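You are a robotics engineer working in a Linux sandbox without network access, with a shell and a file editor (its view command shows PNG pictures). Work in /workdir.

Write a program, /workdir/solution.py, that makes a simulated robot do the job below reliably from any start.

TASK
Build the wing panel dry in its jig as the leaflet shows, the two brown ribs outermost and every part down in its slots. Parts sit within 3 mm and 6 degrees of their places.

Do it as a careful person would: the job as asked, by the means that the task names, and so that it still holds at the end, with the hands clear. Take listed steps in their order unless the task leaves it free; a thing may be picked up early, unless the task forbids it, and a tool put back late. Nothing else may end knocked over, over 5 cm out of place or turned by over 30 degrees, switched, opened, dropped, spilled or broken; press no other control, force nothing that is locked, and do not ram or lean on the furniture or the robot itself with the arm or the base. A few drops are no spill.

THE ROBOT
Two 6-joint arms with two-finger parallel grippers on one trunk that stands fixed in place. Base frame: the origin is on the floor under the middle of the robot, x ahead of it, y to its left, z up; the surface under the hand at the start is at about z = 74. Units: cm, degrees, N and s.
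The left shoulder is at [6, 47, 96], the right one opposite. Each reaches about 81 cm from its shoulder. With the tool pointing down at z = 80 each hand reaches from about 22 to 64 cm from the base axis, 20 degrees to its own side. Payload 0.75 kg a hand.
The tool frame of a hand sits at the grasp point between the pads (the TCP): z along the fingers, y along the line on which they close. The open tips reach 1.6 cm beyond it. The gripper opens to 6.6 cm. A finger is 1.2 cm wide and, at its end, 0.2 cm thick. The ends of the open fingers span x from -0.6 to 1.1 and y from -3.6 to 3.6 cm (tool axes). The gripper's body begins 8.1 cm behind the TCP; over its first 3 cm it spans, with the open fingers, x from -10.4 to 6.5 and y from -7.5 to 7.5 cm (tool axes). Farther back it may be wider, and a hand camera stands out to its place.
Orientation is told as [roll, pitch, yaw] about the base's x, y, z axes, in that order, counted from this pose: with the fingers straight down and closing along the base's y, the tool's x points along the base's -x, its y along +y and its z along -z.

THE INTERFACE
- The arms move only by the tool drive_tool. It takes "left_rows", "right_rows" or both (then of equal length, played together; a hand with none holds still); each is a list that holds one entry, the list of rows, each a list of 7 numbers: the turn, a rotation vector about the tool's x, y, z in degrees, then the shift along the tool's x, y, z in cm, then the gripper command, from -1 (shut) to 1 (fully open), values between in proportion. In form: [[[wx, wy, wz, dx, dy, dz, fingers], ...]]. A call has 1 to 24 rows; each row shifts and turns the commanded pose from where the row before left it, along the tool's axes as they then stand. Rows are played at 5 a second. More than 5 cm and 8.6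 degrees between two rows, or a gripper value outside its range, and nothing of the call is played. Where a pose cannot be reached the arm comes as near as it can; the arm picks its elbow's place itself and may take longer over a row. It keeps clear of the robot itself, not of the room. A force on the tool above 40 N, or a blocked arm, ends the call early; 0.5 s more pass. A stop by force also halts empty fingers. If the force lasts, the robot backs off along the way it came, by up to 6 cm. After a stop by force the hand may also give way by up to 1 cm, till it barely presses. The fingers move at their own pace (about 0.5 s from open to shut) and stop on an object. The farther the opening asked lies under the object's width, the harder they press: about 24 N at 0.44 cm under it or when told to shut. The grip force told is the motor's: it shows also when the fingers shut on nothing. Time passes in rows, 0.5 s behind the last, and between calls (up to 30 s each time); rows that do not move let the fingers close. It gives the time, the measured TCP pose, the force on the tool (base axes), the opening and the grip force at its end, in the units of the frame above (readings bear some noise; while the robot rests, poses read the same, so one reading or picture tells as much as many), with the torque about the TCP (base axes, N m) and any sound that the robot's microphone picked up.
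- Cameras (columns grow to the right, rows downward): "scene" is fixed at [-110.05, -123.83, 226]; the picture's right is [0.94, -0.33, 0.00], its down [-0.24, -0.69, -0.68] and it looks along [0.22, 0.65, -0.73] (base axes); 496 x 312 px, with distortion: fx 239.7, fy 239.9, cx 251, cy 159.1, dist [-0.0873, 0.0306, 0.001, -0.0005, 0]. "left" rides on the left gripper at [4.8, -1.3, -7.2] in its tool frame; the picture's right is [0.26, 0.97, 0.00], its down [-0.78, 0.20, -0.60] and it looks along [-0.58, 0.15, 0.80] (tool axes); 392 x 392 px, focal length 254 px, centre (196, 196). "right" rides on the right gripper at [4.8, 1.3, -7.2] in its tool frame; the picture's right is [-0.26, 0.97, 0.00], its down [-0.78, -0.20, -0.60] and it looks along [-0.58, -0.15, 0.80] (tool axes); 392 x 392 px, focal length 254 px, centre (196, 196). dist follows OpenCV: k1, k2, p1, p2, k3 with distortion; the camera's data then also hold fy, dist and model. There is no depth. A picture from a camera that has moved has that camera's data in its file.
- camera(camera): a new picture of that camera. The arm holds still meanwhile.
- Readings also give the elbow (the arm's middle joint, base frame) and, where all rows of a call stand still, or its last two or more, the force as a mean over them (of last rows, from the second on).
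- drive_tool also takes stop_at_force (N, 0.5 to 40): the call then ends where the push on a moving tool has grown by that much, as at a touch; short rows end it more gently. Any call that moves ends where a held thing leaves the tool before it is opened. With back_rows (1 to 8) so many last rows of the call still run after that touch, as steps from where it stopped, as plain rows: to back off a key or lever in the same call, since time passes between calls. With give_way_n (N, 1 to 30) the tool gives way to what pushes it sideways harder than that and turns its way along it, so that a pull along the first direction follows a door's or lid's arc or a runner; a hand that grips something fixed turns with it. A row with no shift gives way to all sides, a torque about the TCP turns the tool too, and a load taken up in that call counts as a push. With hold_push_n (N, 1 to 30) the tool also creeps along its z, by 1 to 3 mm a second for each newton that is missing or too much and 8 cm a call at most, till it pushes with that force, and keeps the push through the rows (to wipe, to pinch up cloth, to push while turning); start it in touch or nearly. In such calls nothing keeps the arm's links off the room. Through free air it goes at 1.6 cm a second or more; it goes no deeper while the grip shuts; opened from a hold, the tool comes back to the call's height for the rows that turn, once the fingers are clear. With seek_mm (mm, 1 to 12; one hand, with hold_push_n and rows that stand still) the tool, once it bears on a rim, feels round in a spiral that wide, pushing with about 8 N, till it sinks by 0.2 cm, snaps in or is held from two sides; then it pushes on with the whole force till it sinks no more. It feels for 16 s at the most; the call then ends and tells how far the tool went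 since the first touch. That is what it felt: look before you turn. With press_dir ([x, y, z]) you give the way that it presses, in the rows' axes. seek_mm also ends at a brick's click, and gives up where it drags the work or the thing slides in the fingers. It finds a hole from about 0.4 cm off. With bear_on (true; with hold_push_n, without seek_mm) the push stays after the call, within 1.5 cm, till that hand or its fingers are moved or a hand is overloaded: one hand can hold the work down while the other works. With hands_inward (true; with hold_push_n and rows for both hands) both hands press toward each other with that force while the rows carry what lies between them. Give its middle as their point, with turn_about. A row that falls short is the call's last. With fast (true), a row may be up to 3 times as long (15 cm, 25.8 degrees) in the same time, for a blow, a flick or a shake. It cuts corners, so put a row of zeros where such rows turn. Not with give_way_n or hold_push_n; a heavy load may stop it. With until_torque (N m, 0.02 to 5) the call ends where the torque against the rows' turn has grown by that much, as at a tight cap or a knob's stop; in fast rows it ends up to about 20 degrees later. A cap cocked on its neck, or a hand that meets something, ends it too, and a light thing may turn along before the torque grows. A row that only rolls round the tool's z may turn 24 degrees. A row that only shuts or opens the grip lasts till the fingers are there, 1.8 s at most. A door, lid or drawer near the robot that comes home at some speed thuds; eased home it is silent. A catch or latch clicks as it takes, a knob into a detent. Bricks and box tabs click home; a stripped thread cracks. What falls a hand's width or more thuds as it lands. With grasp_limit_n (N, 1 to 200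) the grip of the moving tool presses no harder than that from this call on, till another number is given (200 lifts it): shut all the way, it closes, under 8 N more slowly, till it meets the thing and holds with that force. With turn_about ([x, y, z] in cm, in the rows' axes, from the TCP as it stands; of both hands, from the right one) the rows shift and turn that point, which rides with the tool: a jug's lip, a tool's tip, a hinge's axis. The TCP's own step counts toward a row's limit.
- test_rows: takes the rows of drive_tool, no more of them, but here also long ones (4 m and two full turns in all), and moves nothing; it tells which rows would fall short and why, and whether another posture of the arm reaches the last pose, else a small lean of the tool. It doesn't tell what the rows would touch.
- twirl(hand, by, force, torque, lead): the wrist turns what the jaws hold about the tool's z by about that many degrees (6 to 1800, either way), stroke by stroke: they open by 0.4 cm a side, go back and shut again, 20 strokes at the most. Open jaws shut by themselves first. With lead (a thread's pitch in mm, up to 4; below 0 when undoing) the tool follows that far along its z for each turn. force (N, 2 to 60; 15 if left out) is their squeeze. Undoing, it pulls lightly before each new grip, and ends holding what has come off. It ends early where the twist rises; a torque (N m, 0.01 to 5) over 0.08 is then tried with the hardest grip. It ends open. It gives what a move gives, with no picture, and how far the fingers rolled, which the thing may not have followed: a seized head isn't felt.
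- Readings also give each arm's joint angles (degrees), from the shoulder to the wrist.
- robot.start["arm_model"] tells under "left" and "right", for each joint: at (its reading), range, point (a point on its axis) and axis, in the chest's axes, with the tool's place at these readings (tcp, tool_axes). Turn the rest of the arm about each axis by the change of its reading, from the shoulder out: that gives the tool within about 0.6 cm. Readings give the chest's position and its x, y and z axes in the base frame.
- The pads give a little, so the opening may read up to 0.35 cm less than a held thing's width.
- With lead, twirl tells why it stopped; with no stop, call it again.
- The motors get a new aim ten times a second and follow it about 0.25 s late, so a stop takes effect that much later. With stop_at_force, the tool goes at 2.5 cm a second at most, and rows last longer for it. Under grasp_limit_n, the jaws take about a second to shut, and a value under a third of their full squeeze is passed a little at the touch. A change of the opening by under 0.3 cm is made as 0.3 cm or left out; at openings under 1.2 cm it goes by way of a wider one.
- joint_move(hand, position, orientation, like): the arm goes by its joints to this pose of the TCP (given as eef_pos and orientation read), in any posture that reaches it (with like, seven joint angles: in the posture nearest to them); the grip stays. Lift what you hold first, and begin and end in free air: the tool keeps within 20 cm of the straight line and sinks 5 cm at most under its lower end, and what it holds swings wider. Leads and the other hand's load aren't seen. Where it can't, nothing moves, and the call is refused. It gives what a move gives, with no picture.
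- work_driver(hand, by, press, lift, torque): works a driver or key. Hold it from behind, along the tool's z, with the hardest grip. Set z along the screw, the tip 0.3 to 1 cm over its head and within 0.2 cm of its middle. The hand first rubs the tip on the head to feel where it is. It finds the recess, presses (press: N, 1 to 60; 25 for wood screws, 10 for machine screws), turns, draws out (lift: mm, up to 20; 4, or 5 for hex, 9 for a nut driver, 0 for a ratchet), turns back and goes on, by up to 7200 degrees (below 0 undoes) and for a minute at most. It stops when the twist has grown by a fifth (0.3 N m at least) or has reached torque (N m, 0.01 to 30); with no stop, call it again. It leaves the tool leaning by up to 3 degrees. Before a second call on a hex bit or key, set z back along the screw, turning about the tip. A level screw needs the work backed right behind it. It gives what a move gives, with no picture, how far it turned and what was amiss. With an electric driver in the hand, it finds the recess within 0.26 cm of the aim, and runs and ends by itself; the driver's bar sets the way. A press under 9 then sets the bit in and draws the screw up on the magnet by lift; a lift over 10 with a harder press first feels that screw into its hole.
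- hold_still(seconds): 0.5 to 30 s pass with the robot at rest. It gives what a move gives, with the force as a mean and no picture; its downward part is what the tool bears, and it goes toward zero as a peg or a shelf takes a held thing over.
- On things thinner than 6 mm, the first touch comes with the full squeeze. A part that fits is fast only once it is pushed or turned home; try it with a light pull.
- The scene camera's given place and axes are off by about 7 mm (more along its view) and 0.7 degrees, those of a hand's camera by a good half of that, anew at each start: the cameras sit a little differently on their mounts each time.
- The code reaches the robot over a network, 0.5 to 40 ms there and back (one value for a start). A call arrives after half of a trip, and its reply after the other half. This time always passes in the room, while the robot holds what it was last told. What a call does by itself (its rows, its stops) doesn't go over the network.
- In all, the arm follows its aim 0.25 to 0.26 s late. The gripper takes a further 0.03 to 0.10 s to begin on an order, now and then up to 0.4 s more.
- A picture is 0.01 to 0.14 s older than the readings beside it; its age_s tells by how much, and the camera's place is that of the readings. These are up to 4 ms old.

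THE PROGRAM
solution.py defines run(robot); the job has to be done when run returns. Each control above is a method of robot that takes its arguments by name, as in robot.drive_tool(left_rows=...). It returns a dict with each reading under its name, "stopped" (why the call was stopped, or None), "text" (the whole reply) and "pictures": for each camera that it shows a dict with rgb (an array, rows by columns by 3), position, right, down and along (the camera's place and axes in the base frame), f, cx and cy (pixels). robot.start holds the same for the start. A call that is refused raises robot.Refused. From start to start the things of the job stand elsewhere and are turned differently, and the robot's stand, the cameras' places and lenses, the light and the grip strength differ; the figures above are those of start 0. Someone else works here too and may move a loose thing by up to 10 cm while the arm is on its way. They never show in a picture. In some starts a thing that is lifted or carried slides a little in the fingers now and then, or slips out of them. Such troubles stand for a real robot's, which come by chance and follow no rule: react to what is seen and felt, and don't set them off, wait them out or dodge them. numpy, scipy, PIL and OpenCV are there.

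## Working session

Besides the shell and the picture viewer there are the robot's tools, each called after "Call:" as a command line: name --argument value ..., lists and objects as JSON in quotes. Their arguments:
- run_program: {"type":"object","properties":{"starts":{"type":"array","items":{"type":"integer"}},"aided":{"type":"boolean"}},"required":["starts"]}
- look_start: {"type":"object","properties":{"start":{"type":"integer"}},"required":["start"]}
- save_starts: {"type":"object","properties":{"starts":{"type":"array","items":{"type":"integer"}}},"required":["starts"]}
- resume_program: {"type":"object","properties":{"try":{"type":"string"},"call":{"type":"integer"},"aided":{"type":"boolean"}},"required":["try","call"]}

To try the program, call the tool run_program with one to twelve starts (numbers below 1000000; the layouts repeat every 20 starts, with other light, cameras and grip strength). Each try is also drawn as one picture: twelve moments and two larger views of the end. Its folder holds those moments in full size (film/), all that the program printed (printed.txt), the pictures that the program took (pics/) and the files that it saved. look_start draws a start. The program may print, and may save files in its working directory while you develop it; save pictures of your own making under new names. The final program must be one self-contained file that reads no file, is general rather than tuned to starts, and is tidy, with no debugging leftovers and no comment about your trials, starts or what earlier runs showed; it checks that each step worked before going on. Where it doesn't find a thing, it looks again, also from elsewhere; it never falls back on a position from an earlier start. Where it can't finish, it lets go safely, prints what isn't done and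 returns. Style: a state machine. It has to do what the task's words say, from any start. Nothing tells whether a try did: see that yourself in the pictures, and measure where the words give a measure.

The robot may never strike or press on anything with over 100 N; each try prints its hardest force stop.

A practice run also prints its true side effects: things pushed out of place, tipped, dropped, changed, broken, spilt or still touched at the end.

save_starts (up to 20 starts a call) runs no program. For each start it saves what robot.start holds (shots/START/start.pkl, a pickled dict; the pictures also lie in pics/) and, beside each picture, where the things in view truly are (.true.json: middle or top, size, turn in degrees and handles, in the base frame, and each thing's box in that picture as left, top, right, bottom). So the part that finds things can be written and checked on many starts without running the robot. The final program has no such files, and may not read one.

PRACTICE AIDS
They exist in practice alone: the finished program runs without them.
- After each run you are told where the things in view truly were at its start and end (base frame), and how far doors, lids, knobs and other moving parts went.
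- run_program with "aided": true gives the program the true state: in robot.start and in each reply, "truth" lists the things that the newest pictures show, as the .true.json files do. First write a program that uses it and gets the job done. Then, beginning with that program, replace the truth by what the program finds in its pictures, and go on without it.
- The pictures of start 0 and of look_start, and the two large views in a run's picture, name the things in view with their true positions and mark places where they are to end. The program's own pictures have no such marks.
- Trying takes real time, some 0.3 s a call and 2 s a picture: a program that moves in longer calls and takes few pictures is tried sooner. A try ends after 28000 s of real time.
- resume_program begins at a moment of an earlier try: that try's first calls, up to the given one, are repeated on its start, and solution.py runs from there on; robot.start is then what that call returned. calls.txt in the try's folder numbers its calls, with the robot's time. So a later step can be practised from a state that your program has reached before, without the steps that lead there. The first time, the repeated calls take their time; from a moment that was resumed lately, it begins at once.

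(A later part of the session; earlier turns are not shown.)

```bash
cd /workdir && cat src/20_shapes.py
```

```text
# ---------------------------------------------------------------- shapes
# A thing's x runs from the wing's nose to its tail, y along the span and z up
# from its underside.

COLOURS = dict(
    table=(100, 82, 58), plate=(178, 187, 186), rail=(150, 158, 157), block=(118, 135, 148),
    mark=(50, 58, 125), label=(190, 168, 50), white=(220, 226, 223), ply=(200, 188, 148),
    burnt=(80, 62, 52), green=(50, 92, 50), lime=(118, 182, 137), foam=(165, 195, 203),
    brown=(90, 62, 42), dark_brown=(64, 52, 46), rack=(52, 56, 59), blue=(52, 84, 150),
    tray=(208, 202, 165), carbon=(52, 54, 55), spruce=(200, 158, 100), grey=(80, 84, 84),
    balsa=(215, 213, 187), finger=(28, 28, 28))
STATIONS = np.arange(-15, 16, 5)
MAIN_X, REAR_X = -4.0, 3.5
PLATE_Z, RAIL_Z = 1.15, 2.15


class Shape:
    """A body of flat faces, each of one colour."""

    def __init__(self):
        self.vertices, self.faces, self.paints, self.edges = [], [], [], []

    def add_face(self, corners, paint):
        self.faces.append(np.array(corners))
        self.paints.append(paint)

    def loft(self, rings, paint, end_paint=None, rounded=False):
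        """Joins polygons of equal corner count. Rounded edges show only as an outline."""
        rings = np.array(rings, float)
        area = np.cross(rings[0], np.roll(rings[0], -1, 0)).sum(0)
        if area @ (rings[-1] - rings[0]).mean(0) < 0:
            rings = rings[:, ::-1]
        index = len(self.vertices) + np.arange(rings.size // 3).reshape(rings.shape[:2])
        following = np.roll(index, -1, 1)
        self.vertices += list(rings.reshape(-1, 3))
        self.edges += [(a, b, False) for a, b in zip(index.flat, following.flat)]
        for a, b, c, d in zip(index[:-1].flat, following[:-1].flat,
                              following[1:].flat, index[1:].flat):
            self.add_face([a, b, c, d], paint)
            self.edges.append((a, d, rounded))
        self.add_face(index[0, ::-1], end_paint or paint)
        self.add_face(index[-1], end_paint or paint)
        return self

    def box(self, xs, ys, zs, paint, chamfer=0.0):
        (x0, x1), (y0, y1) = sorted(xs), sorted(ys)
        levels = [(zs[0], 0), (zs[1] - chamfer, 0)] + [(zs[1], chamfer)] * (chamfer > 0)
        return self.loft([[(x0 + c, y0 + c, z), (x1 - c, y0 + c, z), (x1 - c, y1 - c, z),
                           (x0 + c, y1 - c, z)] for z, c in levels], paint)

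    def bar(self, profile, length, paint, end_paint=None, rounded=False):
        rings = [[(x, y, z) for x, z in profile] for y in (-length / 2, length / 2)]
        return self.loft(rings, paint, end_paint, rounded)

    def decal(self, corners, paint):
        index = len(self.vertices) + np.arange(len(corners))
        self.vertices += list(np.array(corners, float))
        self.edges += [(a, b, False) for a, b in zip(index, np.roll(index, -1))]
        self.add_face(index, paint)
        return self

    def patch(self, x, y, z, width, length, paint):
        return self.decal([(x + a * width / 2, y + b * length / 2, z + 0.01)
                           for a, b in ((-1, -1), (1, -1), (1, 1), (-1, 1))], paint)

    def finish(self):
        self.vertices, self.edges = np.array(self.vertices), np.array(self.edges, int)
        areas = np.array([np.cross(self.vertices[f], self.vertices[np.roll(f, -1)]).sum(0) / 2
                          for f in self.faces])
        self.areas = norm(areas)
        self.normals = areas / self.areas[:, None]
        self.anchors = np.array([face[0] for face in self.faces])
        self.colours = np.array([COLOURS[paint] for paint in self.paints], np.float32)
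        self.low, self.high = self.vertices.min(0), self.vertices.max(0)
        self.centre = (self.low + self.high) / 2
        return self

    def outline(self, step):
        """Points along all edges, about one in each cube of that size."""
        points = np.concatenate([np.linspace(a, b, int(2 * norm(b - a) / step) + 2)
                                 for a, b in self.vertices[self.edges[:, :2]]])
        points = points[np.argsort(-norm(points - self.centre))]
        return points[np.unique(np.floor((points - self.centre) / step), axis=0,
                                return_index=True)[1]]

    def scatter(self, face, count):
        """Random points on one face."""
        corners = self.vertices[self.faces[face]]
        normal = self.normals[face]
        flat = np.delete(np.arange(3), np.abs(normal).argmax())
        contour = corners[:, flat].astype(np.float32)
        points = RANDOM.uniform(corners.min(0), corners.max(0), (4 * count, 3))
        axis = np.abs(normal).argmax()
        points[:, axis] -= (points - corners[0]) @ normal / normal[axis]
        inside = [cv2.pointPolygonTest(contour, tuple(p), False) >= 0 for p in points[:, flat]]
        return points[inside][:count]


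def circle(x, z, radius, corners):
    angles = np.arange(corners) * 2 * np.pi / corners
    return np.c_[x + radius * np.cos(angles), z + radius * np.sin(angles)]


def notch(x, half_width, floor, before, after, chamfer):
    """The corners of a chamfered slot in an edge; the chamfer's sign leads into the material."""
    wide = half_width + abs(chamfer)
    return [(x - wide, before), (x - half_width, before + chamfer), (x - half_width, floor),
            (x + half_width, floor), (x + half_width, after + chamfer), (x + wide, after)]


def jig_shape():
    shape = Shape().box((-11.05, 11.05), (-19.5, 19.5), (0, PLATE_Z), "plate")
    shape.patch(-10.43, 0, PLATE_Z, 1.27, 4, "white")
    for x in (MAIN_X, REAR_X):
        shape.box((x - 1.08, x + 1.08), (-18.42, 18.42), (PLATE_Z, RAIL_Z), "rail")
        for y in STATIONS:
            shape.patch(x, y, RAIL_Z, 2.16, 0.14, "mark")
        for end in (-1, 1):
            shape.loft([[(x + a, end * b, z) for a, b in (
                (c - 1.08, 16.2 + c), (-0.27 - c, 16.2 + c), (-0.27 - c, 17.53 + c),
                (0.27 + c, 17.53 + c), (0.27 + c, 16.2 + c), (1.08 - c, 16.2 + c),
                (1.08 - c, 18.42 - c), (c - 1.08, 18.42 - c))]
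                for z, c in ((RAIL_Z, 0), (3.44, 0), (3.69, 0.25))], "block")
    for end in (-1, 1):
        shape.patch(-0.26, end * 7.5, PLATE_Z, 1.16, 3.55, "label")
        cradle, stop = (end * 11.4, end * 13.6), (end * 15.41, end * 16.61)
        for walls, stop_xs, top in (((-10.14, -9.54, -7.68, -7.07), (-9.35, -7.88), 3.36),
                                    ((5.08, 5.69, 9.56, 10.16), (5.89, 9.36), 2.86)):
            shape.box(walls[::3], cradle, (PLATE_Z, RAIL_Z), "block")
            shape.box(walls[:2], cradle, (RAIL_Z, top), "block", 0.2)
            shape.box(walls[2:], cradle, (RAIL_Z, top), "block", 0.2)
            shape.box(stop_xs, stop, (PLATE_Z, top), "block", 0.2)
    return shape


def spar_shape(height, floor, edge_paint, face_paint):
    profile = [(17.5, height), (17.5, 0), (-17.5, 0), (-17.5, height)]
    for y in STATIONS:
        profile += notch(y, 0.33, floor, height, height, -0.18)
    rings = [[(x, y, z) for y, z in profile] for x in (-0.25, 0.25)]
    return Shape().loft(rings, edge_paint, face_paint)


def rib_shape(edge_paint, face_paint):
    bottom = ([(-6.65, 0)] + notch(-3.0, 0.28, 1.47, 0, 0, 0.15)
              + notch(4.5, 0.28, 0.96, 0, 0, 0.15) + [(6.65, 0)])
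    top = ([(-6.65, 2.31)] + notch(-5.09, 0.52, 1.66, 2.69, 2.9, -0.15)
           + [(-2.7, 3.03), (-1.2, 2.94), (0.3, 2.78)]
           + notch(2.47, 0.33, 1.57, 2.43, 2.28, -0.15) + [(4.8, 1.84), (6.65, 1.31)])
    return Shape().bar(bottom + top[::-1], 0.6, edge_paint, face_paint)


def servo_shape():
    return (Shape().box((-3.4, 3.4), (-2.1, 2.1), (0, 0.25), "tray")
            .box((-2.59, 0.59), (-0.59, 0.59), (0.25, 0.5), "blue")
            .box((-2.17, 0.17), (-0.59, 0.59), (0.5, 2.41), "blue")
            .box((-1.92, -0.1), (-0.25, 0.25), (2.72, 2.9), "white"))


def rib_holder_shape():
    shape = Shape().box((-6.6, 6.6), (-11.76, 11.76), (0, 0.58), "rack")
    for y in 3.5 * np.arange(-3, 4):
        for end in (-1, 1):
            for side in (-1, 1):
                shape.box((end * 4.86, end * 6.24), (y + side * 0.32, y + side * 0.89),
                          (0.58, 1.44), "rack", 0.15)
    return shape


def spar_holder_shape():
    shape = Shape().box((-3.18, 3.18), (-13.48, 13.48), (0, 0.58), "rack")
    for x in (-2, 2):
        for end in (-1, 1):
            for side in (-1, 1):
                shape.box((x + side * 0.28, x + side * 0.88), (end * 11.49, end * 13.48),
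                          (0.58, 1.69), "rack", 0.2)
    return shape


def strip_holder_shape():
    shape = Shape().box((-9.8, 9.8), (-1.5, 1.5), (0, 0.4), "rack")
    shape.box((-1.5, 1.5), (-9, 9), (0, 0.4), "rack")
    for ys in ((-11, -9), (9, 11)):
        shape.box((-9.8, 9.8), ys, (0, 1.4), "rack")
        for xs in ((7.25, 7.65), (8.75, 9.15)):
            shape.box(xs, ys, (1.4, 2.0), "rack")
    return shape


def leaflet_shape():
    return Shape().bar([(0, 0), (0.3, 0), (13.9, 26.3), (13.6, 26.4)], 42, "white")


def finger_shape():
    """The finger on the tool's +y side, with the hand shut."""
    sections = ((1.6, -0.15, 0.87, 0, 0.08), (-3.9, -2.2, 2.15, 0.42, 2.1),
                (-5.2, -2.7, 3.1, 0.52, 2.6), (-7.5, -2.0, 2.3, 0.7, 2.6))
    return Shape().loft([[(x0, y0, z), (x1, y0, z), (x1, y1, z), (x0, y1, z)]
                         for z, x0, x1, y0, y1 in sections], "finger")


def hand_shape():
    """All of the hand behind the fingers: rail, camera, housing and wrist."""
    return (Shape().box((-1.9, 2.1), (-7.6, 7.6), (-10.2, -7.5), "finger")
            .box((4.3, 6.6), (-2.5, 2.5), (-9.3, -7.0), "finger")
            .bar([(-9.6, -9.1), (-11.2, -12.2), (-7.3, -14.3), (-3.5, -13), (-3.5, -11)],
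                 5.4, "finger")
            .box((-3.6, 3.6), (-3.6, 3.6), (-23, -10.2), "finger"))


NOSE_PROFILE = [(0.9, 0), (0.9, 2.29), (0.1, 1.89), (-0.5, 1.43), (-0.82, 1.03), (-0.9, 0.71),
                (-0.8, 0.33), (-0.55, 0.08), (-0.1, 0)]
SHAPES = {kind: shape.finish() for kind, shape in {
    "table": Shape().patch(0, 0, -0.02, 200, 240, "table"),
    "jig": jig_shape(),
    "leaflet": leaflet_shape(),
    "spar holder": spar_holder_shape(),
    "rib holder": rib_holder_shape(),
    "strip holder": strip_holder_shape(),
    "main spar": spar_shape(2.9, 1.38, "burnt", "ply"),
    "rear spar": spar_shape(1.8, 0.89, "lime", "green"),
    "end rib": rib_shape("dark_brown", "brown"),
    "foam rib": rib_shape("foam", "ply"),
    "servo mount": servo_shape(),
    "carbon tube": Shape().bar(circle(0, 0.5, 0.5, 16), 32.6, "carbon", rounded=True),
    "stringer": Shape().box((-0.3, 0.3), (-16.3, 16.3), (0, 0.8), "spruce"),
    "leading edge": Shape().bar(NOSE_PROFILE, 30.6, "grey", rounded=True),
    "trailing edge": Shape().bar([(-1.9, 0), (1.9, 0), (1.9, 0.26), (-1.9, 1.28)], 30.6, "balsa"),
    "finger": finger_shape(),
    "hand": hand_shape(),
}.items()}
FINGER_POINTS = SHAPES["finger"].outline(0.35)
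FINGER_POINTS = FINGER_POINTS[(FINGER_POINTS[:, 2] > -2.5) | (np.arange(len(FINGER_POINTS)) % 4 == 0)]
BODY_POINTS = SHAPES["hand"].outline(2.0)


def both_fingers(points, opening):
    points = points + [0, opening / 2, 0]
    return np.concatenate([points, points * [1, -1, 1]])
```

```bash
cd /workdir && cat src/30_vision.py
```

```text
# ---------------------------------------------------------------- vision

SIZE, FOCAL, MIDDLE, NEAR = 392, 254.4, 195.5, 0.8
RAY = ((np.arange(SIZE) - MIDDLE) / FOCAL).astype(np.float32)
TONE_AXES = np.array([[1 / 3, 1 / 3, 1 / 3], [1.2, 0, -1.2], [-1, 2, -1]], np.float32).T
DEBUG = []
Fit = namedtuple("Fit", "pose score count covariance")


def project(points):
    return points[..., :2] / np.maximum(points[..., 2:], 1e-3) * FOCAL + MIDDLE


def tone(colours):
    """Brightness and two hues on a log scale, so that steps do not depend on the exposure."""
    return np.log(np.maximum(colours, 0) + 10) @ TONE_AXES


def shade(upness):
    return 0.52 + 0.48 * np.clip(upness, -0.3, 1)


def sample(image, pixels):
    grid = pixels.reshape(len(pixels), -1, 2).astype(np.float32)
    values = cv2.remap(image, grid, None, cv2.INTER_LINEAR, borderMode=cv2.BORDER_REPLICATE)
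    return values.reshape(pixels.shape[:-1] + image.shape[2:])


def clip_near(corners):
    kept = []
    for a, b in zip(corners, np.roll(corners, -1, 0)):
        if a[2] >= NEAR:
            kept.append(a)
        if (a[2] >= NEAR) != (b[2] >= NEAR):
            kept.append(a + (b - a) * (NEAR - a[2]) / (b[2] - a[2]))
    return np.array(kept)


def finger_mask(mount, opening, margin):
    """The pixels that the hand's own fingers may cover."""
    mask = np.zeros((SIZE, SIZE), np.uint8)
    for points in np.split(both_fingers(FINGER_POINTS, opening), 2):
        points = apply(inverse(mount), points[points[:, 2] > -5.6])
        hull = cv2.convexHull(np.round(project(points[points[:, 2] > NEAR])).astype(np.int32))
        cv2.fillPoly(mask, [hull], 1)
        cv2.polylines(mask, [hull], True, 1, 2 * margin + 1)
    return mask > 0


class Picture:
    def __init__(self, rgb, hand, joints, opening, calibration):
        self.rgb = np.asarray(rgb, np.float32)
        self.hand, self.joints, self.opening, self.calibration = hand, joints, opening, calibration

    @property
    def camera(self):
        return self.calibration.camera(self.hand, self.joints)

    def hidden(self):
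        known = sum(sighting[0] == self.hand for sighting in self.calibration.sightings) > 2
        return finger_mask(self.calibration.mount(self.hand), self.opening, 5 if known else 16)


class Drawing:
    """What a picture would show of some shapes."""

    def __init__(self, picture, items=()):
        self.picture, self.hidden = picture, picture.hidden()
        self.camera = picture.camera
        self.nearness = np.zeros((SIZE, SIZE), np.float32)
        self.face = np.zeros((SIZE, SIZE), np.int32)
        self.planes, self.colours = [np.zeros(3)], [np.full(3, 110, np.float32)]
        for shape, pose in items:
            self.draw(shape, pose)

    def with_shape(self, shape, pose):
        other = object.__new__(Drawing)
        other.picture, other.hidden, other.camera = self.picture, self.hidden, self.camera
        other.nearness, other.face = self.nearness.copy(), self.face.copy()
        other.planes, other.colours = list(self.planes), list(self.colours)
        other.draw(shape, pose)
        return other

    def draw(self, shape, pose):
        local = inverse(self.camera) @ pose
        vertices = apply(local, shape.vertices)
        normals = shape.normals @ local[:3, :3].T
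        offsets = (normals * vertices[shape.anchors]).sum(1)
        colours = shape.colours * shade(shape.normals @ pose[2, :3])[:, None].astype(np.float32)
        for k in np.flatnonzero(offsets < -1e-6):
            corners = vertices[shape.faces[k]]
            if corners[:, 2].min() < NEAR:
                corners = clip_near(corners)
                if len(corners) < 3:
                    continue
            pixels = project(corners)
            x0, y0 = np.maximum(np.floor(pixels.min(0)), 0).astype(int)
            x1, y1 = np.minimum(np.ceil(pixels.max(0)) + 1, SIZE).astype(int)
            if x1 <= x0 or y1 <= y0:
                continue
            cover = np.zeros((y1 - y0, x1 - x0), np.uint8)
            cv2.fillPoly(cover, [np.round((pixels - (x0, y0)) * 16).astype(np.int32)], 1, 8, 4)
            plane = (normals[k] / offsets[k]).astype(np.float32)
            nearness = np.minimum(plane[0] * RAY[x0:x1] + (plane[1] * RAY[y0:y1] + plane[2])[:, None],
                                  np.float32(1 / corners[:, 2].min()))
            window = np.s_[y0:y1, x0:x1]
            front = (cover > 0) & (nearness > self.nearness[window])
            self.nearness[window][front] = nearness[front]
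            self.face[window][front] = len(self.planes)
            self.planes.append(plane)
            self.colours.append(colours[k])

    def image(self):
        return np.array(self.colours)[self.face]

    def visible_edges(self, shape, pose):
        """Points on the shape's edges, if it were added: place, normal and the two sides' colours."""
        drawing = self.with_shape(shape, pose)
        points, normals, rounded = edge_points(shape, inverse(self.camera) @ pose)
        if not len(points):
            return points, normals, np.zeros((0, 2, 3))
        pixels = project(points)
        sides = pixels[:, None] + np.array([-1, 1])[:, None] * normals[:, None] * 1.2
        x, y = np.moveaxis(np.clip(np.round(sides).astype(int), 0, SIZE - 1), -1, 0)
        faces = drawing.face[y, x]
        own = faces >= len(self.planes)
        gaps = np.abs((np.array(drawing.planes)[faces] * points[:, None]).sum(2) - 1) * points[:, 2:]
        colours = sample(cv2.GaussianBlur(drawing.image(), (0, 0), 0.7),
                         pixels[:, None] + np.array([-1.5, 1.5])[:, None] * normals[:, None])
        keep = ((own & (gaps < 0.03)).any(1) & ~(rounded & own.all(1))
                & ~self.hidden[y, x].any(1) & (np.abs(pixels - MIDDLE) < MIDDLE - 4).all(1)
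                & (norm(tone(colours[:, 1]) - tone(colours[:, 0])) > 0.1))
        return points[keep], normals[keep], colours[keep]


def edge_points(shape, local, step=3.5):
    """Points at even pixel steps along the parts of a shape's edges that lie within the picture."""
    vertices = apply(local, shape.vertices)
    a, b = vertices[shape.edges[:, 0]], vertices[shape.edges[:, 1]]
    first, last, slope = np.zeros(len(a)), np.ones(len(a)), MIDDLE / FOCAL
    for plane in ((0, 0, 1, -NEAR), (1, 0, slope, 0), (-1, 0, slope, 0),
                  (0, 1, slope, 0), (0, -1, slope, 0)):
        at_a, at_b = a @ plane[:3] + plane[3], b @ plane[:3] + plane[3]
        crossing = at_a / np.where(at_a == at_b, 1e-9, at_a - at_b)
        first = np.where(at_a < 0, np.maximum(first, np.where(at_b < 0, 2, crossing)), first)
        last = np.where(at_b < 0, np.minimum(last, crossing), last)
    a, b = a + first[:, None] * (b - a), a + last[:, None] * (b - a)
    run = project(b) - project(a)
    length = np.where(last > first, norm(run), 0)
    counts = np.where(length > 1.8, np.maximum(1, (length - 1) // step), 0).astype(int)
    edge = np.repeat(np.arange(len(a)), counts)
    share = (np.arange(len(edge)) - (np.cumsum(counts) - counts)[edge] + 0.5) / counts[edge]
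    a, b, run = a[edge], b[edge], run[edge] / length[edge, None]
    share = share * a[:, 2] / (share * a[:, 2] + (1 - share) * b[:, 2])
    return a + share[:, None] * (b - a), run[:, ::-1] * [-1, 1], shape.edges[edge, 2] > 0


def find_steps(rgb, pixels, normals, colours, radius):
    """Looks across each edge for its colour step. Gives, for each pixel of the way, how alike
    the step there is, and the offsets and likenesses of the three best steps."""
    line = pixels[:, None] + np.arange(-radius - 2.5, radius + 3)[:, None] * normals[:, None]
    along = (normals[:, ::-1] * [1, -1])[:, None]
    profile = sum(sample(rgb, line + side * along) for side in (-1.2, 0, 1.2)) / 3
    tones, wanted = tone(profile), tone(colours[:, 1]) - tone(colours[:, 0])
    steps = tones[:, 4:-1] - tones[:, 1:-4]
    likeness = (2 * np.einsum("isk,ik->is", steps, wanted)
                / ((steps ** 2).sum(2) + (wanted ** 2).sum(1)[:, None] + 0.004))
    likeness = np.clip(likeness, 0, 1) ** 2
    level = np.einsum("isk,ik->is", profile, colours[:, 1] - colours[:, 0])
    slope = level[:, 2:-1] - level[:, 1:-2] + 0.5 * (level[:, 3:] - level[:, :-3])
    before, here, after = slope[:, :-2], slope[:, 1:-1], slope[:, 2:]
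    peak = (here >= before) & (here > after) & (here > 0)
    offsets = np.arange(-radius, radius + 1) + peak * 0.5 * (before - after) / np.minimum(
        before - 2 * here + after, -1e-6)
    best = np.argsort(-likeness * peak, 1)[:, :3]
    return (likeness, np.take_along_axis(offsets, best, 1),
            np.take_along_axis(likeness * peak, best, 1))


def measure_edges(shape, pose, backdrops, radius):
    """For all visible edge points: pixels of motion per twist of the shape, and the steps found."""
    rows = []
    for backdrop in backdrops:
        points, normals, colours = backdrop.visible_edges(shape, pose)
        if len(points):
            to_shape = inverse(pose) @ backdrop.camera
            gradient = np.c_[normals, -(normals * points[:, :2]).sum(1) / points[:, 2]]
            gradient = gradient * FOCAL / points[:, 2:] @ to_shape[:3, :3].T
            motion = np.c_[gradient, np.radians(np.cross(apply(to_shape, points), gradient))]
            rows.append((motion, *find_steps(backdrop.picture.rgb, project(points), normals,
                                             colours, radius)))
    return [np.concatenate(column) for column in zip(*rows)]


def best_jump(motion, likeness, covariance, radius):
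    """The twist, drawn from the covariance, that brings most edges onto their steps."""
    likeness = cv2.dilate(likeness.astype(np.float32), np.ones((1, 3)))
    likeness = cv2.GaussianBlur(likeness, (9, 1), radius / 15)
    chosen = RANDOM.permutation(len(motion))[:400]
    root, best = np.linalg.cholesky(covariance), np.zeros(6)
    for scale in (0.9, 0.45, 0.2, 0.1):
        twists = np.r_[[best], best + scale * RANDOM.standard_normal((2500, 6)) @ root.T]
        moved = np.round(twists @ motion[chosen].T).astype(int)
        found = likeness[chosen, np.clip(moved + radius, 0, 2 * radius)] * (np.abs(moved) < radius)
        best = twists[found.mean(1).argmax()]
    return best


def fit(shape, guess, covariance, backdrops, radius=0):
    """Moves a shape from the guess onto the edges in the pictures. The covariance, in the
    shape's axes, says how far it may be off; with a radius (pixels) it first searches that far."""
    pose, stiffness = guess, np.linalg.inv(covariance)
    if radius:
        edges = measure_edges(shape, pose, backdrops, radius)
        if edges:
            pose = pose @ from_twist(best_jump(edges[0], edges[1], covariance, radius))
    for reach, sharpness in ((10, 3.0), (5, 1.4), (3, 0.7), (3, 0.6))[radius == 0:]:
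        edges = measure_edges(shape, pose, backdrops, reach)
        if not edges or len(edges[0]) < 8:
            return Fit(guess, 0.0, 0, covariance)
        motion, _, offsets, likeness = edges
        twist, so_far = np.zeros(6), twist_between(guess, pose)
        for width in np.geomspace(max(sharpness, reach / 3), sharpness, 6):
            weights = likeness * np.exp(-0.5 * ((offsets - (motion @ twist)[:, None]) / width) ** 2)
            total = weights.sum(1)
            trust = total / (total + 0.08) / (2 * max(width, 1) ** 2)
            aim = (weights * offsets).sum(1) / (total + 1e-9)
            information = motion.T @ (motion * trust[:, None])
            twist = np.linalg.solve(information + stiffness,
                                    motion.T @ (trust * aim) - stiffness @ so_far)
        pose = pose @ from_twist(twist)
    return Fit(pose, weights.max(1).mean(), len(motion), np.linalg.inv(information + stiffness))


def colour_gains(backdrop, colours, width):
    """For each colour, how much better than the backdrop it explains each pixel.
    Even areas much wider than width (pixels) count for nothing."""
    def misfit(difference):
        return np.minimum(((difference / np.float32([0.3, 0.13, 0.13])) ** 2).sum(-1), 9) / 9

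    seen = tone(cv2.GaussianBlur(backdrop.picture.rgb, (0, 0), 0.8))
    error = seen - tone(backdrop.image())
    usable = error[~backdrop.hidden & (backdrop.face > 0)][::23]
    trials = usable[RANDOM.integers(len(usable), size=200)]
    support = (1 - misfit(1.5 * (usable[None] - trials[:, None]))).sum(1)
    support *= np.exp(-0.5 * ((trials / [0.35, 0.2, 0.2]) ** 2).sum(1))
    light = usable[misfit(usable - trials[support.argmax()]) < 0.3].mean(0)
    DEBUG.append(light)
    before = misfit(error - light)
    gains = []
    for colour in colours:
        gain = (before - misfit(seen - light - tone(colour))) * ~backdrop.hidden
        wide = cv2.morphologyEx(cv2.blur(gain, (3, 3)), cv2.MORPH_OPEN, np.ones((width, width)))
        gains.append(gain - np.maximum(wide, 0))
    return np.array(gains, np.float32)


def search(shape, lying, backdrops, heights, allowed, count=6):
    """The likeliest poses of a shape, by its colours. It lies as the frame lying says, at one
    of the heights, turned any way; allowed picks among rows of (x, y, z, yaw)."""
    normals = shape.normals @ lying[:3, :3].T
    shown = np.flatnonzero(normals[:, 2] > -0.3)
    levels = np.round(np.clip(normals[:, 2], 0, 1) * 2) / 2
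    palette, paint = np.unique(shape.colours * shade(levels)[:, None], axis=0, return_inverse=True)
    paint_area = np.bincount(paint[shown], shape.areas[shown], len(palette))
    chance = (shape.areas * (1 + 2 * levels))[shown] / paint_area[paint[shown]] ** 0.5
    drawn = shown[np.searchsorted(np.cumsum(chance) / chance.sum(), (np.arange(220) + 0.5) / 220)]
    spots = [(point, face) for face, n in zip(*np.unique(drawn, return_counts=True))
             for point in shape.scatter(face, n)]
    points, faces = apply(lying, [s[0] for s in spots]), np.array([s[1] for s in spots])
    normals, paint = normals[faces], paint[faces]
    girth = np.hypot(*np.sort(shape.high - shape.low)[:2])
    gains = [colour_gains(b, palette, int(min(1.5 * girth * FOCAL / (b.camera[2, 3] - TABLE_Z), 301)))
             for b in backdrops]

    def frames(places):
        return shift(*places[:, :3].T) @ turn("z", places[:, 3])

    def rate(places):
        total = np.zeros(len(places))
        for backdrop, gain in zip(backdrops, gains):
            local = (inverse(backdrop.camera) @ frames(places)).astype(np.float32)
            seen = apply(local, points).astype(np.float32)
            facing = -(normals @ local[:, :3, :3].transpose(0, 2, 1) * seen).sum(2) / norm(seen)
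            pixels = np.round(project(seen)).astype(int)
            inside = ((pixels >= 0) & (pixels < SIZE)).all(2)
            x, y = np.clip(pixels, 0, SIZE - 1).transpose(2, 0, 1)
            free = backdrop.nearness[y, x] * (seen[..., 2] - 0.6) < 1
            total += (gain[paint, y, x] * inside * free * np.maximum(facing, 0)).sum(1)
        return np.where(allowed(places), total, -np.inf)

    def leaders(places, scores, number):
        ends = apply(frames(places), apply(lying, [shape.low, shape.high]))
        kept = []
        while len(kept) < number and np.isfinite(scores.max()):
            kept.append(scores.argmax())
            scores = np.where(norm(ends - ends[kept[-1]]).max(1) < 1.5, -np.inf, scores)
        return places[kept]

    seeds = []
    for backdrop, gain in zip(backdrops, gains):
        for colour in np.unique(paint[normals[:, 2] > 0.5]):
            own = np.flatnonzero((paint == colour) & (normals[:, 2] > 0.5))
            chance = np.maximum(gain[colour].ravel().astype(float) - 0.1, 1e-6) ** 2
            number = 20000 * len(own) // (normals[:, 2] > 0.5).sum()
            y, x = np.divmod(RANDOM.choice(len(chance), number, p=chance / chance.sum()), SIZE)
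            rays = np.c_[RAY[x], RAY[y], np.ones(number)] @ backdrop.camera[:3, :3].T
            z, yaw = RANDOM.choice(heights, number), RANDOM.uniform(-180, 180, number)
            spot = np.einsum("nij,nj->ni", turn("z", yaw)[:, :3, :3], points[RANDOM.choice(own, number)])
            way = (z + spot[:, 2] - backdrop.camera[2, 3]) / np.minimum(rays[:, 2], -1e-3)
            seeds.append(np.c_[backdrop.camera[:3, 3] + rays * way[:, None] - spot, yaw])
    places = np.concatenate(seeds)
    places = RANDOM.permutation(places[allowed(places)])[:5000]
    if not len(places):
        return []
    length = (shape.high - shape.low).max()
    for step in (1.0, 0.6, 0.3, 0.15):
        places = leaders(places, rate(places), 24)
        slide = RANDOM.standard_normal((len(places), 60, 1)) * step * length / 8
        axis = turn("z", places[:, 3])[:, None, :3, :3] @ lying[:3, (shape.high - shape.low).argmax()]
        noise = RANDOM.standard_normal((len(places), 60, 4)) * step * [0.4, 0.4, 0, 60 / length]
        noise[..., :2] += slide * axis[..., :2] * (RANDOM.random(slide.shape) < 0.5)
        noise[:, 0] = 0
        noise[:, 1:4, 3] += 180
        places = (places[:, None] + noise).reshape(-1, 4)
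        places[:, 3] = (places[:, 3] + 180) % 360 - 180
    return list(frames(leaders(places, rate(places), count)) @ lying)
```

```bash
cd /workdir && cat src/40_arms.py src/50_room.py; cat dev/lib.py dev/t_jig.py tools.py
```

```text
# ---------------------------------------------------------------- arms

FULL_OPENING, TIP = 6.6, 1.6


class Interrupted(Exception):
    """A move did not run to its end."""


def frame_to_reading(tool):
    angles = Rotation.from_matrix((tool @ DOWN)[:3, :3]).as_euler("xyz", degrees=True)
    return tool[:3, 3].tolist(), angles.tolist()


def reading_to_frame(position, orientation):
    tool = shift(*position)
    tool[:3, :3] = Rotation.from_euler("xyz", orientation, degrees=True).as_matrix()
    return tool @ DOWN


class Arm:
    """Moves one arm by its joints, and leads each joint by what its friction takes."""

    LEAD = np.array([[-0.27, -1.05, -0.35, -0.2, -0.15, -0.2], [0.27, 0.3, 0.35, 0.2, 0.15, 0.2]])
    STILL = np.array([0.03, 0.04, 0.06, 0.08, 0.08, 0.1])

    def __init__(self, robot, hand, calibration):
        self.robot, self.hand, self.calibration = robot, hand, calibration
        self.lead = self.LEAD.copy()
        self.opening = FULL_OPENING
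        self.read(robot.start)
        self.command = self.joints

    @property
    def tool(self):
        return self.calibration.tool(self.hand, self.joints)

    def solve(self, tools):
        return self.calibration.joints(self.hand, tools)

    def read(self, reply):
        self.joints = backward(self.hand, reading_to_frame(reply[self.hand + "_eef_pos"],
                                                           reply[self.hand + "_orientation"]))
        self.width = reply[self.hand + "_width"]

    def picture(self):
        rgb = self.robot.camera(camera=self.hand)["pictures"][self.hand]["rgb"]
        return Picture(rgb, self.hand, self.joints, self.width, self.calibration)

    def jump(self, joints):
        """Lets the robot find its own way through free air, which also fixes its commanded pose."""
        position, orientation = frame_to_reading(forward(self.hand, joints))
        self.read(self.robot.joint_move(hand=self.hand, position=position, orientation=orientation,
                                        like=np.insert(joints, 2, 0).tolist()))
        self.command = joints

    def send(self, commands, **options):
        """Plays joint commands, one a row."""
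        for first in range(0, len(commands), 24):
            batch = commands[first:first + 24]
            frames = forward(self.hand, np.r_[[self.command], batch])
            grip = float(np.clip(2 * self.opening / FULL_OPENING - 1, -1, 1))
            rows = [[*step[3:], *step[:3], grip]
                    for step in twist_between(frames[:-1], frames[1:]).tolist()]
            reply = self.robot.drive_tool(**{self.hand + "_rows": [rows]}, **options)
            self.read(reply)
            self.command = batch[-1]
            if reply["stopped"] or "out of reach" in reply["text"]:
                self.command = self.joints
                raise Interrupted(reply["stopped"] or "out of reach")

    def glide(self, goals, touching=False):
        """Goes through these joint angles, one a row. Free moves teach it the friction."""
        commands, at, way = [], self.joints, np.zeros(6, int)
        command = self.joints + self.lead.mean(0)
        for goal in goals:
            moving = np.abs(goal - at) > self.STILL
            way = np.where(moving, np.sign(goal - at), way).astype(int)
            at = np.where(moving, goal, at)
            command = np.where(way == 0, command, goal + np.where(way > 0, *self.lead[::-1]))
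            commands.append(command)
        self.send(commands)
        if not touching:
            lesson = 0.7 * np.clip(goals[-1] - self.joints, -0.6, 0.6)
            self.lead = np.clip(self.lead + lesson * [way < 0, way > 0], self.LEAD - 1.2, self.LEAD + 1.2)
            self.lead[1] = np.maximum(self.lead[1], self.lead[0])

    def follow(self, path, pace=2.6, touching=False):
        """Follows a dense joint path at up to pace cm a row, starting and ending gently."""
        frames = forward(self.hand, path)
        steps = twist_between(frames[:-1], frames[1:])
        effort = np.max([norm(steps[:, :3]), norm(steps[:, 3:]) / 2.3,
                         np.abs(np.diff(path, axis=0)).max(1) / 3], 0)
        length = np.r_[0, np.cumsum(effort + 1e-6)]
        rows = int(length[-1] / pace) + 2
        speed = np.minimum(np.minimum(np.arange(rows), np.arange(rows)[::-1]) * 0.35 + 0.3, 1)
        marks = np.cumsum(speed) * length[-1] / speed.sum()
        if speed.sum() * pace < length[-1]:
            speed = np.insert(speed, rows // 2, [1, 1])
            marks = np.cumsum(speed) * length[-1] / speed.sum()
        self.glide(np.stack([np.interp(marks, length, angles) for angles in path.T], 1), touching)

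    def line(self, *tools, pace=1.2, touching=False):
        """Moves the tool in straight lines through these frames."""
        frames = [self.tool[None]]
        for tool in tools:
            start = frames[-1][-1]
            frames.append(start @ from_twist(np.linspace(0, 1, 13)[1:, None] * twist_between(start, tool)))
        path = self.solve(np.concatenate(frames))
        if (joint_room(path) < -9).any():
            raise Interrupted("a straight move leaves the arm's reach")
        self.follow(path, pace, touching)

    def miss(self, tool, points):
        """How far points that ride with the tool lie from where they would be at that frame."""
        return apply(self.tool, points) - apply(tool, points)

    def settle(self, tool, points, tolerance, tries=6):
        """Corrects the tool until the points lie within the tolerance; twice that in height."""
        for _ in range(tries):
            if norm(self.miss(tool, points) * [1, 1, 0.5]).max() <= tolerance:
                break
            self.glide([self.solve(tool)])
        return norm(self.miss(tool, points) * [1, 1, 0.5]).max()

    def grip(self, opening, **options):
        """Sets the fingers, with the joints let slack first."""
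        slack = self.joints + self.lead.mean(0)
        self.send([slack])
        self.opening = opening
        self.send([slack] * 3, **options)


# ---------------------------------------------------------------- free room

class Relief:
    """The height of everything on the table, for keeping clear of it."""

    CELL, CORNER, CELLS = 0.2, np.array([0.0, -100.0]), (500, 950)
    ROBOT_FRONT, ROBOT_TOP, CLUTTER = 19.0, 96.0, 3.5

    def __init__(self, items, leaflet):
        self.exact = np.full(self.CELLS, TABLE_Z, np.float32)
        tops = []
        for shape, pose in items:
            vertices = apply(pose, shape.vertices)
            tops += [vertices[shape.faces[k]] for k in np.flatnonzero(shape.normals @ pose[2, :3] > 0.1)]
        for corners in sorted(tops, key=lambda corners: corners[:, 2].max()):
            cells = (corners[:, 1::-1] - self.CORNER[::-1]) / self.CELL
            cv2.fillPoly(self.exact, [np.round(cells * 16).astype(np.int32)],
                         float(corners[:, 2].max()), 8, 4)
        x = self.CORNER[0] + self.CELL * np.arange(self.CELLS[0])[:, None]
        y = self.CORNER[1] + self.CELL * np.arange(self.CELLS[1])
        local = inverse(leaflet)
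        behind, across = (local[k, 0] * x + local[k, 1] * y + local[k, 3] for k in (0, 1))
        slope = SHAPES["leaflet"].high[2] / SHAPES["leaflet"].high[0]
        board = np.minimum(behind * slope, SHAPES["leaflet"].high[2]) * (np.abs(across) < 30)
        self.exact = np.maximum(self.exact, TABLE_Z + board).astype(np.float32)
        self.exact[(x < self.ROBOT_FRONT) & (np.abs(y) < 58)] = self.ROBOT_TOP
        self.near, self.wide = self.grown(0.2), self.grown(0.8)
        self.roomy = np.maximum(self.grown(1.6), TABLE_Z + self.CLUTTER)

    def grown(self, radius):
        size = 2 * round(radius / self.CELL) + 1
        return cv2.dilate(self.exact, cv2.getStructuringElement(cv2.MORPH_ELLIPSE, (size, size)))

    def under(self, heights, points):
        cells = np.round((points[..., :2] - self.CORNER) / self.CELL).astype(int)
        return heights[np.clip(cells[..., 0], 0, self.CELLS[0] - 1),
                       np.clip(cells[..., 1], 0, self.CELLS[1] - 1)]

    def gap(self, heights, frames, points):
        points = apply(frames, points)
        return (points[..., 2] - self.under(heights, points)).min(-1)

    def grasp_gap(self, tools, opening):
        """The room under a hand at work, whose body needs more of it than its fingers."""
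        return np.minimum(self.gap(self.near, tools, both_fingers(FINGER_POINTS, opening)),
                          self.gap(self.wide, tools, BODY_POINTS) - 0.5)

    def travel_gap(self, tools, points):
        return self.gap(self.roomy, tools, points)


def hand_points(opening):
    return np.r_[both_fingers(FINGER_POINTS[::4], opening), BODY_POINTS]


def arm_points(arm, joints):
    """Points on the hand and along the forearm."""
    tool = arm.calibration.tool(arm.hand, joints)
    elbow = apply(shoulder(arm.hand) @ turn("z", -SIDE[arm.hand] * joints[0])
                  @ turn("y", joints[1] + ELBOW_OFFSET), [0, 0, UPPER_ARM])
    return np.r_[apply(tool, hand_points(arm.opening)),
                 np.linspace(apply(tool, [0, 0, -WRIST_TO_TCP]), elbow, 10)]


def distance_to(obstacle, tools, points):
    """The least distance from points that ride with each tool frame to the obstacle's points."""
    return cKDTree(obstacle).query(apply(tools, points), distance_upper_bound=20)[0].min(-1)


def route(arm, start, goal, relief, points, obstacle):
    """A dense joint path that keeps the points, which ride with the tool, clear of everything."""
    share = np.linspace(0, 1, 41)
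    direct = arm.calibration.tool(arm.hand, start + share[:, None] * (goal - start))
    wrists = apply(direct, [0, 0, -WRIST_TO_TCP])
    inward = (shoulder(arm.hand)[:3, 3] - wrists) * [1, 1, 0]
    inward /= norm(inward)[:, None]
    attitudes = [direct]
    swing = heading(direct[-1]) - heading(direct[0])
    for angle in (swing, swing - 360 * np.sign(swing)):
        rest = twist_between(direct[0], turn("z", -angle) @ direct[-1]) * [0, 0, 0, 1, 1, 1]
        attitudes.append(turn("z", share * angle) @ direct[0] @ from_twist(share[:, None] * rest))
    bump = np.sin(np.pi * share)[:, None] ** 0.6
    room = min(0, joint_room(start), joint_room(goal)) - 2
    ends = relief.travel_gap(direct[[0, -1]], points) - 0.1
    needed = np.minimum(np.minimum(ends[0] + 8 * share, ends[1] + 8 * (1 - share)), 1.5)
    apart = min(5, distance_to(obstacle, direct[[0, -1]], points).min() - 0.5)
    for lift, pull in ((0, 0), (3, 0), (3, 4), (7, 2), (7, 9), (13, 5), (13, 14), (22, 14), (7, -7)):
        for attitude in attitudes[::-1]:
            tools = attitude.copy()
            tools[:, :3, 3] = wrists + bump * (lift * np.array([0, 0, 1]) + pull * inward)
            tools = tools @ shift(z=WRIST_TO_TCP)
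            path = arm.solve(tools)
            if (joint_room(path).min() > room and np.abs(np.diff(path, axis=0)).max() < 15
                    and (relief.travel_gap(tools, points) > needed).all()
                    and distance_to(obstacle, tools, points).min() > apart):
                return path
    return None


def viewpoints(arm, points, distances, relief, obstacle, count=2500):
    """Random joint angles from which the hand's camera shows the points, and the share it shows."""
    uniform = RANDOM.uniform
    mount = arm.calibration.mount(arm.hand)
    tools = (turn("z", uniform(-180, 180, count)) @ turn("y", 50 * uniform(0, 1, count) ** 0.6)
             @ turn("z", uniform(-180, 180, count)) @ DOWN)
    ray = np.c_[uniform(-0.2, 0.2, count), uniform(-0.5, 0.1, count), np.ones(count)]
    aim = apply(mount, ray * (uniform(*distances, count) / norm(ray))[:, None])
    tools[:, :3, 3] = points.mean(0) - np.einsum("nij,nj->ni", tools[:, :3, :3], aim)
    joints = arm.solve(tools)
    usable = (joint_room(joints) > 4) & (np.abs(joints[:, 3]) < 80)
    usable[usable] = relief.travel_gap(tools[usable], hand_points(FULL_OPENING)) > 1.5
    usable[usable] = distance_to(obstacle, tools[usable], hand_points(FULL_OPENING)) > 7
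    cameras = tools[usable] @ mount
    pixels = np.round(project(apply(inverse(cameras), points))).astype(int)
    x, y = np.moveaxis(np.clip(pixels, 0, SIZE - 1), -1, 0)
    shown = (np.abs(pixels - MIDDLE) < MIDDLE - 10).all(-1) & ~finger_mask(mount, FULL_OPENING, 8)[y, x]
    return joints[usable], cameras, shown.mean(-1)


import sys,glob,pickle,json,time
sys.path[:0]=['/workdir']
from tools import sheet,zoom,plot
for f in sorted(glob.glob('/workdir/src/*.py')): exec(compile(open(f).read(),f,'exec'))
np.set_printoptions(suppress=True,precision=2,linewidth=200)
NAMES={'main spar':'main spar','rear spar':'rear spar','end rib':'end rib','foam core rib':'foam rib','servo mount':'servo mount','carbon tube':'carbon tube','spruce stringer':'stringer','leading edge strip':'leading edge','trailing edge strip':'trailing edge','spar holder':'spar holder','rib holder':'rib holder','strip holder':'strip holder'}
def read_q(r,h):
    T=shift(*r[h+'_eef_pos']); T[:3,:3]=Rotation.from_euler('xyz',r[h+'_orientation'],degrees=True).as_matrix()
    return backward(h,T@DOWN)
TAB=(SHAPES['table'],shift(50,0,74))
def overlay(pic,items,back=(TAB,),s=2,gamma=0.8,text=''):
    im=cv2.resize((255*(pic.rgb[:,:,::-1]/255)**gamma).astype(np.uint8),None,fx=s,fy=s,interpolation=cv2.INTER_CUBIC)
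    for k,(sh,T) in enumerate(items):
        d=Drawing(pic,list(back)+[x for j,x in enumerate(items) if j!=k])
        P,n,c=d.visible_edges(sh,T)
        for u in (project(P)+0.5)*s-0.5: cv2.circle(im,tuple(np.round(u*16).astype(int)),int(6*s),[(0,0,255),(0,255,0),(255,0,255),(0,255,255)][k%4],-1,cv2.LINE_AA,4)
    m=cv2.resize(pic.hidden().astype(np.uint8),None,fx=s,fy=s,interpolation=cv2.INTER_NEAREST)
    cv2.drawContours(im,cv2.findContours(m,cv2.RETR_LIST,cv2.CHAIN_APPROX_NONE)[0],-1,(255,120,0),1)
    cv2.putText(im,text,(5,15),0,0.5,(0,255,255),1)
    return im
from lib import *
ims=[]; J={}
for k in range(20):
    S=pickle.load(open(f'shots/{k}/start.pkl','rb')); cal=Calibration(); t=time.time()
    pic=Picture(S['pictures']['right']['rgb'],'right',read_q(S,'right'),S['right_width'],cal)
    B=[Drawing(pic,[TAB])]
    c=search(SHAPES['jig'],np.eye(4),B,[74],lambda p:(abs(p[:,0]-53)<14)&(abs(p[:,1]+8)<28)&(abs(p[:,3])<30),4); t1=time.time()-t
    fits=[]
    for T in c:
        A=adjoint(inverse(T)@pic.camera@shift(z=0)); 
        cov=spread(1.5,1.5,1.0,3,3,3)
        fits.append(fit(SHAPES['jig'],T,cov,B,30))
    f=max(fits,key=lambda f:f.score*f.count**0.5)
    cal.guess_jig(f.pose); 
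    cal.learn('right',pic.joints,inverse(pic.camera)@f.pose,f.covariance)
    J[k]=cal.values[36:]
    print(k,DEBUG[-1],[(round(float(f.score),2),f.count) for f in fits],twist_between(shift(0,0,74),f.pose),cal.values[36:],round(t1,1),round(time.time()-t,1))
    ims.append(overlay(pic,[(SHAPES['jig'],cal.jig())],s=1,text=str(k)))
sheet(ims,'tmp/a.png',5); pickle.dump(J,open('tmp/jigs.pkl','wb'))
import cv2, numpy as np, pickle, json, glob
def up(p,out,s=3,rot=False,crop=None):
    im=cv2.imread(p) if isinstance(p,str) else p
    if crop: im=im[crop[1]:crop[3],crop[0]:crop[2]]
    if rot: im=im[::-1,::-1]
    cv2.imwrite(out,cv2.resize(im,None,fx=s,fy=s,interpolation=cv2.INTER_CUBIC))
def sheet(ims,out,cols=4,s=1.0):
    ims=[cv2.imread(i) if isinstance(i,str) else i for i in ims]
    ims=[cv2.resize(i,None,fx=s,fy=s,interpolation=cv2.INTER_CUBIC if s>1 else cv2.INTER_AREA) for i in ims]
    h=max(i.shape[0] for i in ims); w=max(i.shape[1] for i in ims)
    rows=(len(ims)+cols-1)//cols
    o=np.zeros((rows*h,cols*w,3),np.uint8)
    for k,i in enumerate(ims): o[(k//cols)*h:(k//cols)*h+i.shape[0],(k%cols)*w:(k%cols)*w+i.shape[1]]=i
    cv2.imwrite(out,o)
def zoom(im,box,s=4,gamma=1.0,grid=20):
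    x0,y0,x1,y1=box
    c=im[y0:y1,x0:x1]
    c=(255*(c/255.)**gamma).astype(np.uint8)
    c=cv2.resize(c,None,fx=s,fy=s,interpolation=cv2.INTER_CUBIC)
    for x in range((x0//grid+1)*grid,x1,grid):
        X=int((x-x0+0.5)*s); cv2.line(c,(X,0),(X,6),(0,255,255),1); cv2.putText(c,str(x),(X-12,18),0,0.4,(0,255,255),1)
    for y in range((y0//grid+1)*grid,y1,grid):
        Y=int((y-y0+0.5)*s); cv2.line(c,(0,Y),(6,Y),(0,255,255),1); cv2.putText(c,str(y),(8,Y+4),0,0.4,(0,255,255),1)
    return c
def load(run): return pickle.load(open(glob.glob(f'runs/{run:03d}_*')[0]+'/log.pkl','rb'))
def bgr(l): return l['pic']['rgb'][:,:,::-1].copy()
def plot(series,w=500,h=300,title=''):
    im=np.full((h,w,3),255,np.uint8); X=np.concatenate([s[0] for s in series]); Y=np.concatenate([s[1] for s in series])
    x0,x1,y0,y1=X.min(),X.max()+1e-9,Y.min(),Y.max()+1e-9
    f=lambda x,y:(int(35+(x-x0)/(x1-x0)*(w-45)),int(h-20-(y-y0)/(y1-y0)*(h-40)))
    for v in np.linspace(y0,y1,5): cv2.line(im,f(x0,v),f(x1,v),(220,220,220)); cv2.putText(im,f'{v:.2f}',(0,f(x0,v)[1]),0,0.35,(0,0,0))
    for v in np.linspace(x0,x1,5): cv2.putText(im,f'{v:.1f}',(f(v,y0)[0]-10,h-5),0,0.35,(0,0,0))
    for (x,y),c in zip(series,[(200,0,0),(0,0,220),(0,150,0),(0,140,200),(160,0,160),(90,90,90)]*5):
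        P=[f(a,b) for a,b in zip(x,y)]
        for a,b in zip(P,P[1:]): cv2.line(im,a,b,c,1,cv2.LINE_AA)
        for a in P: cv2.circle(im,a,1,c,-1)
    cv2.putText(im,title,(40,12),0,0.45,(0,0,0)); return im
```

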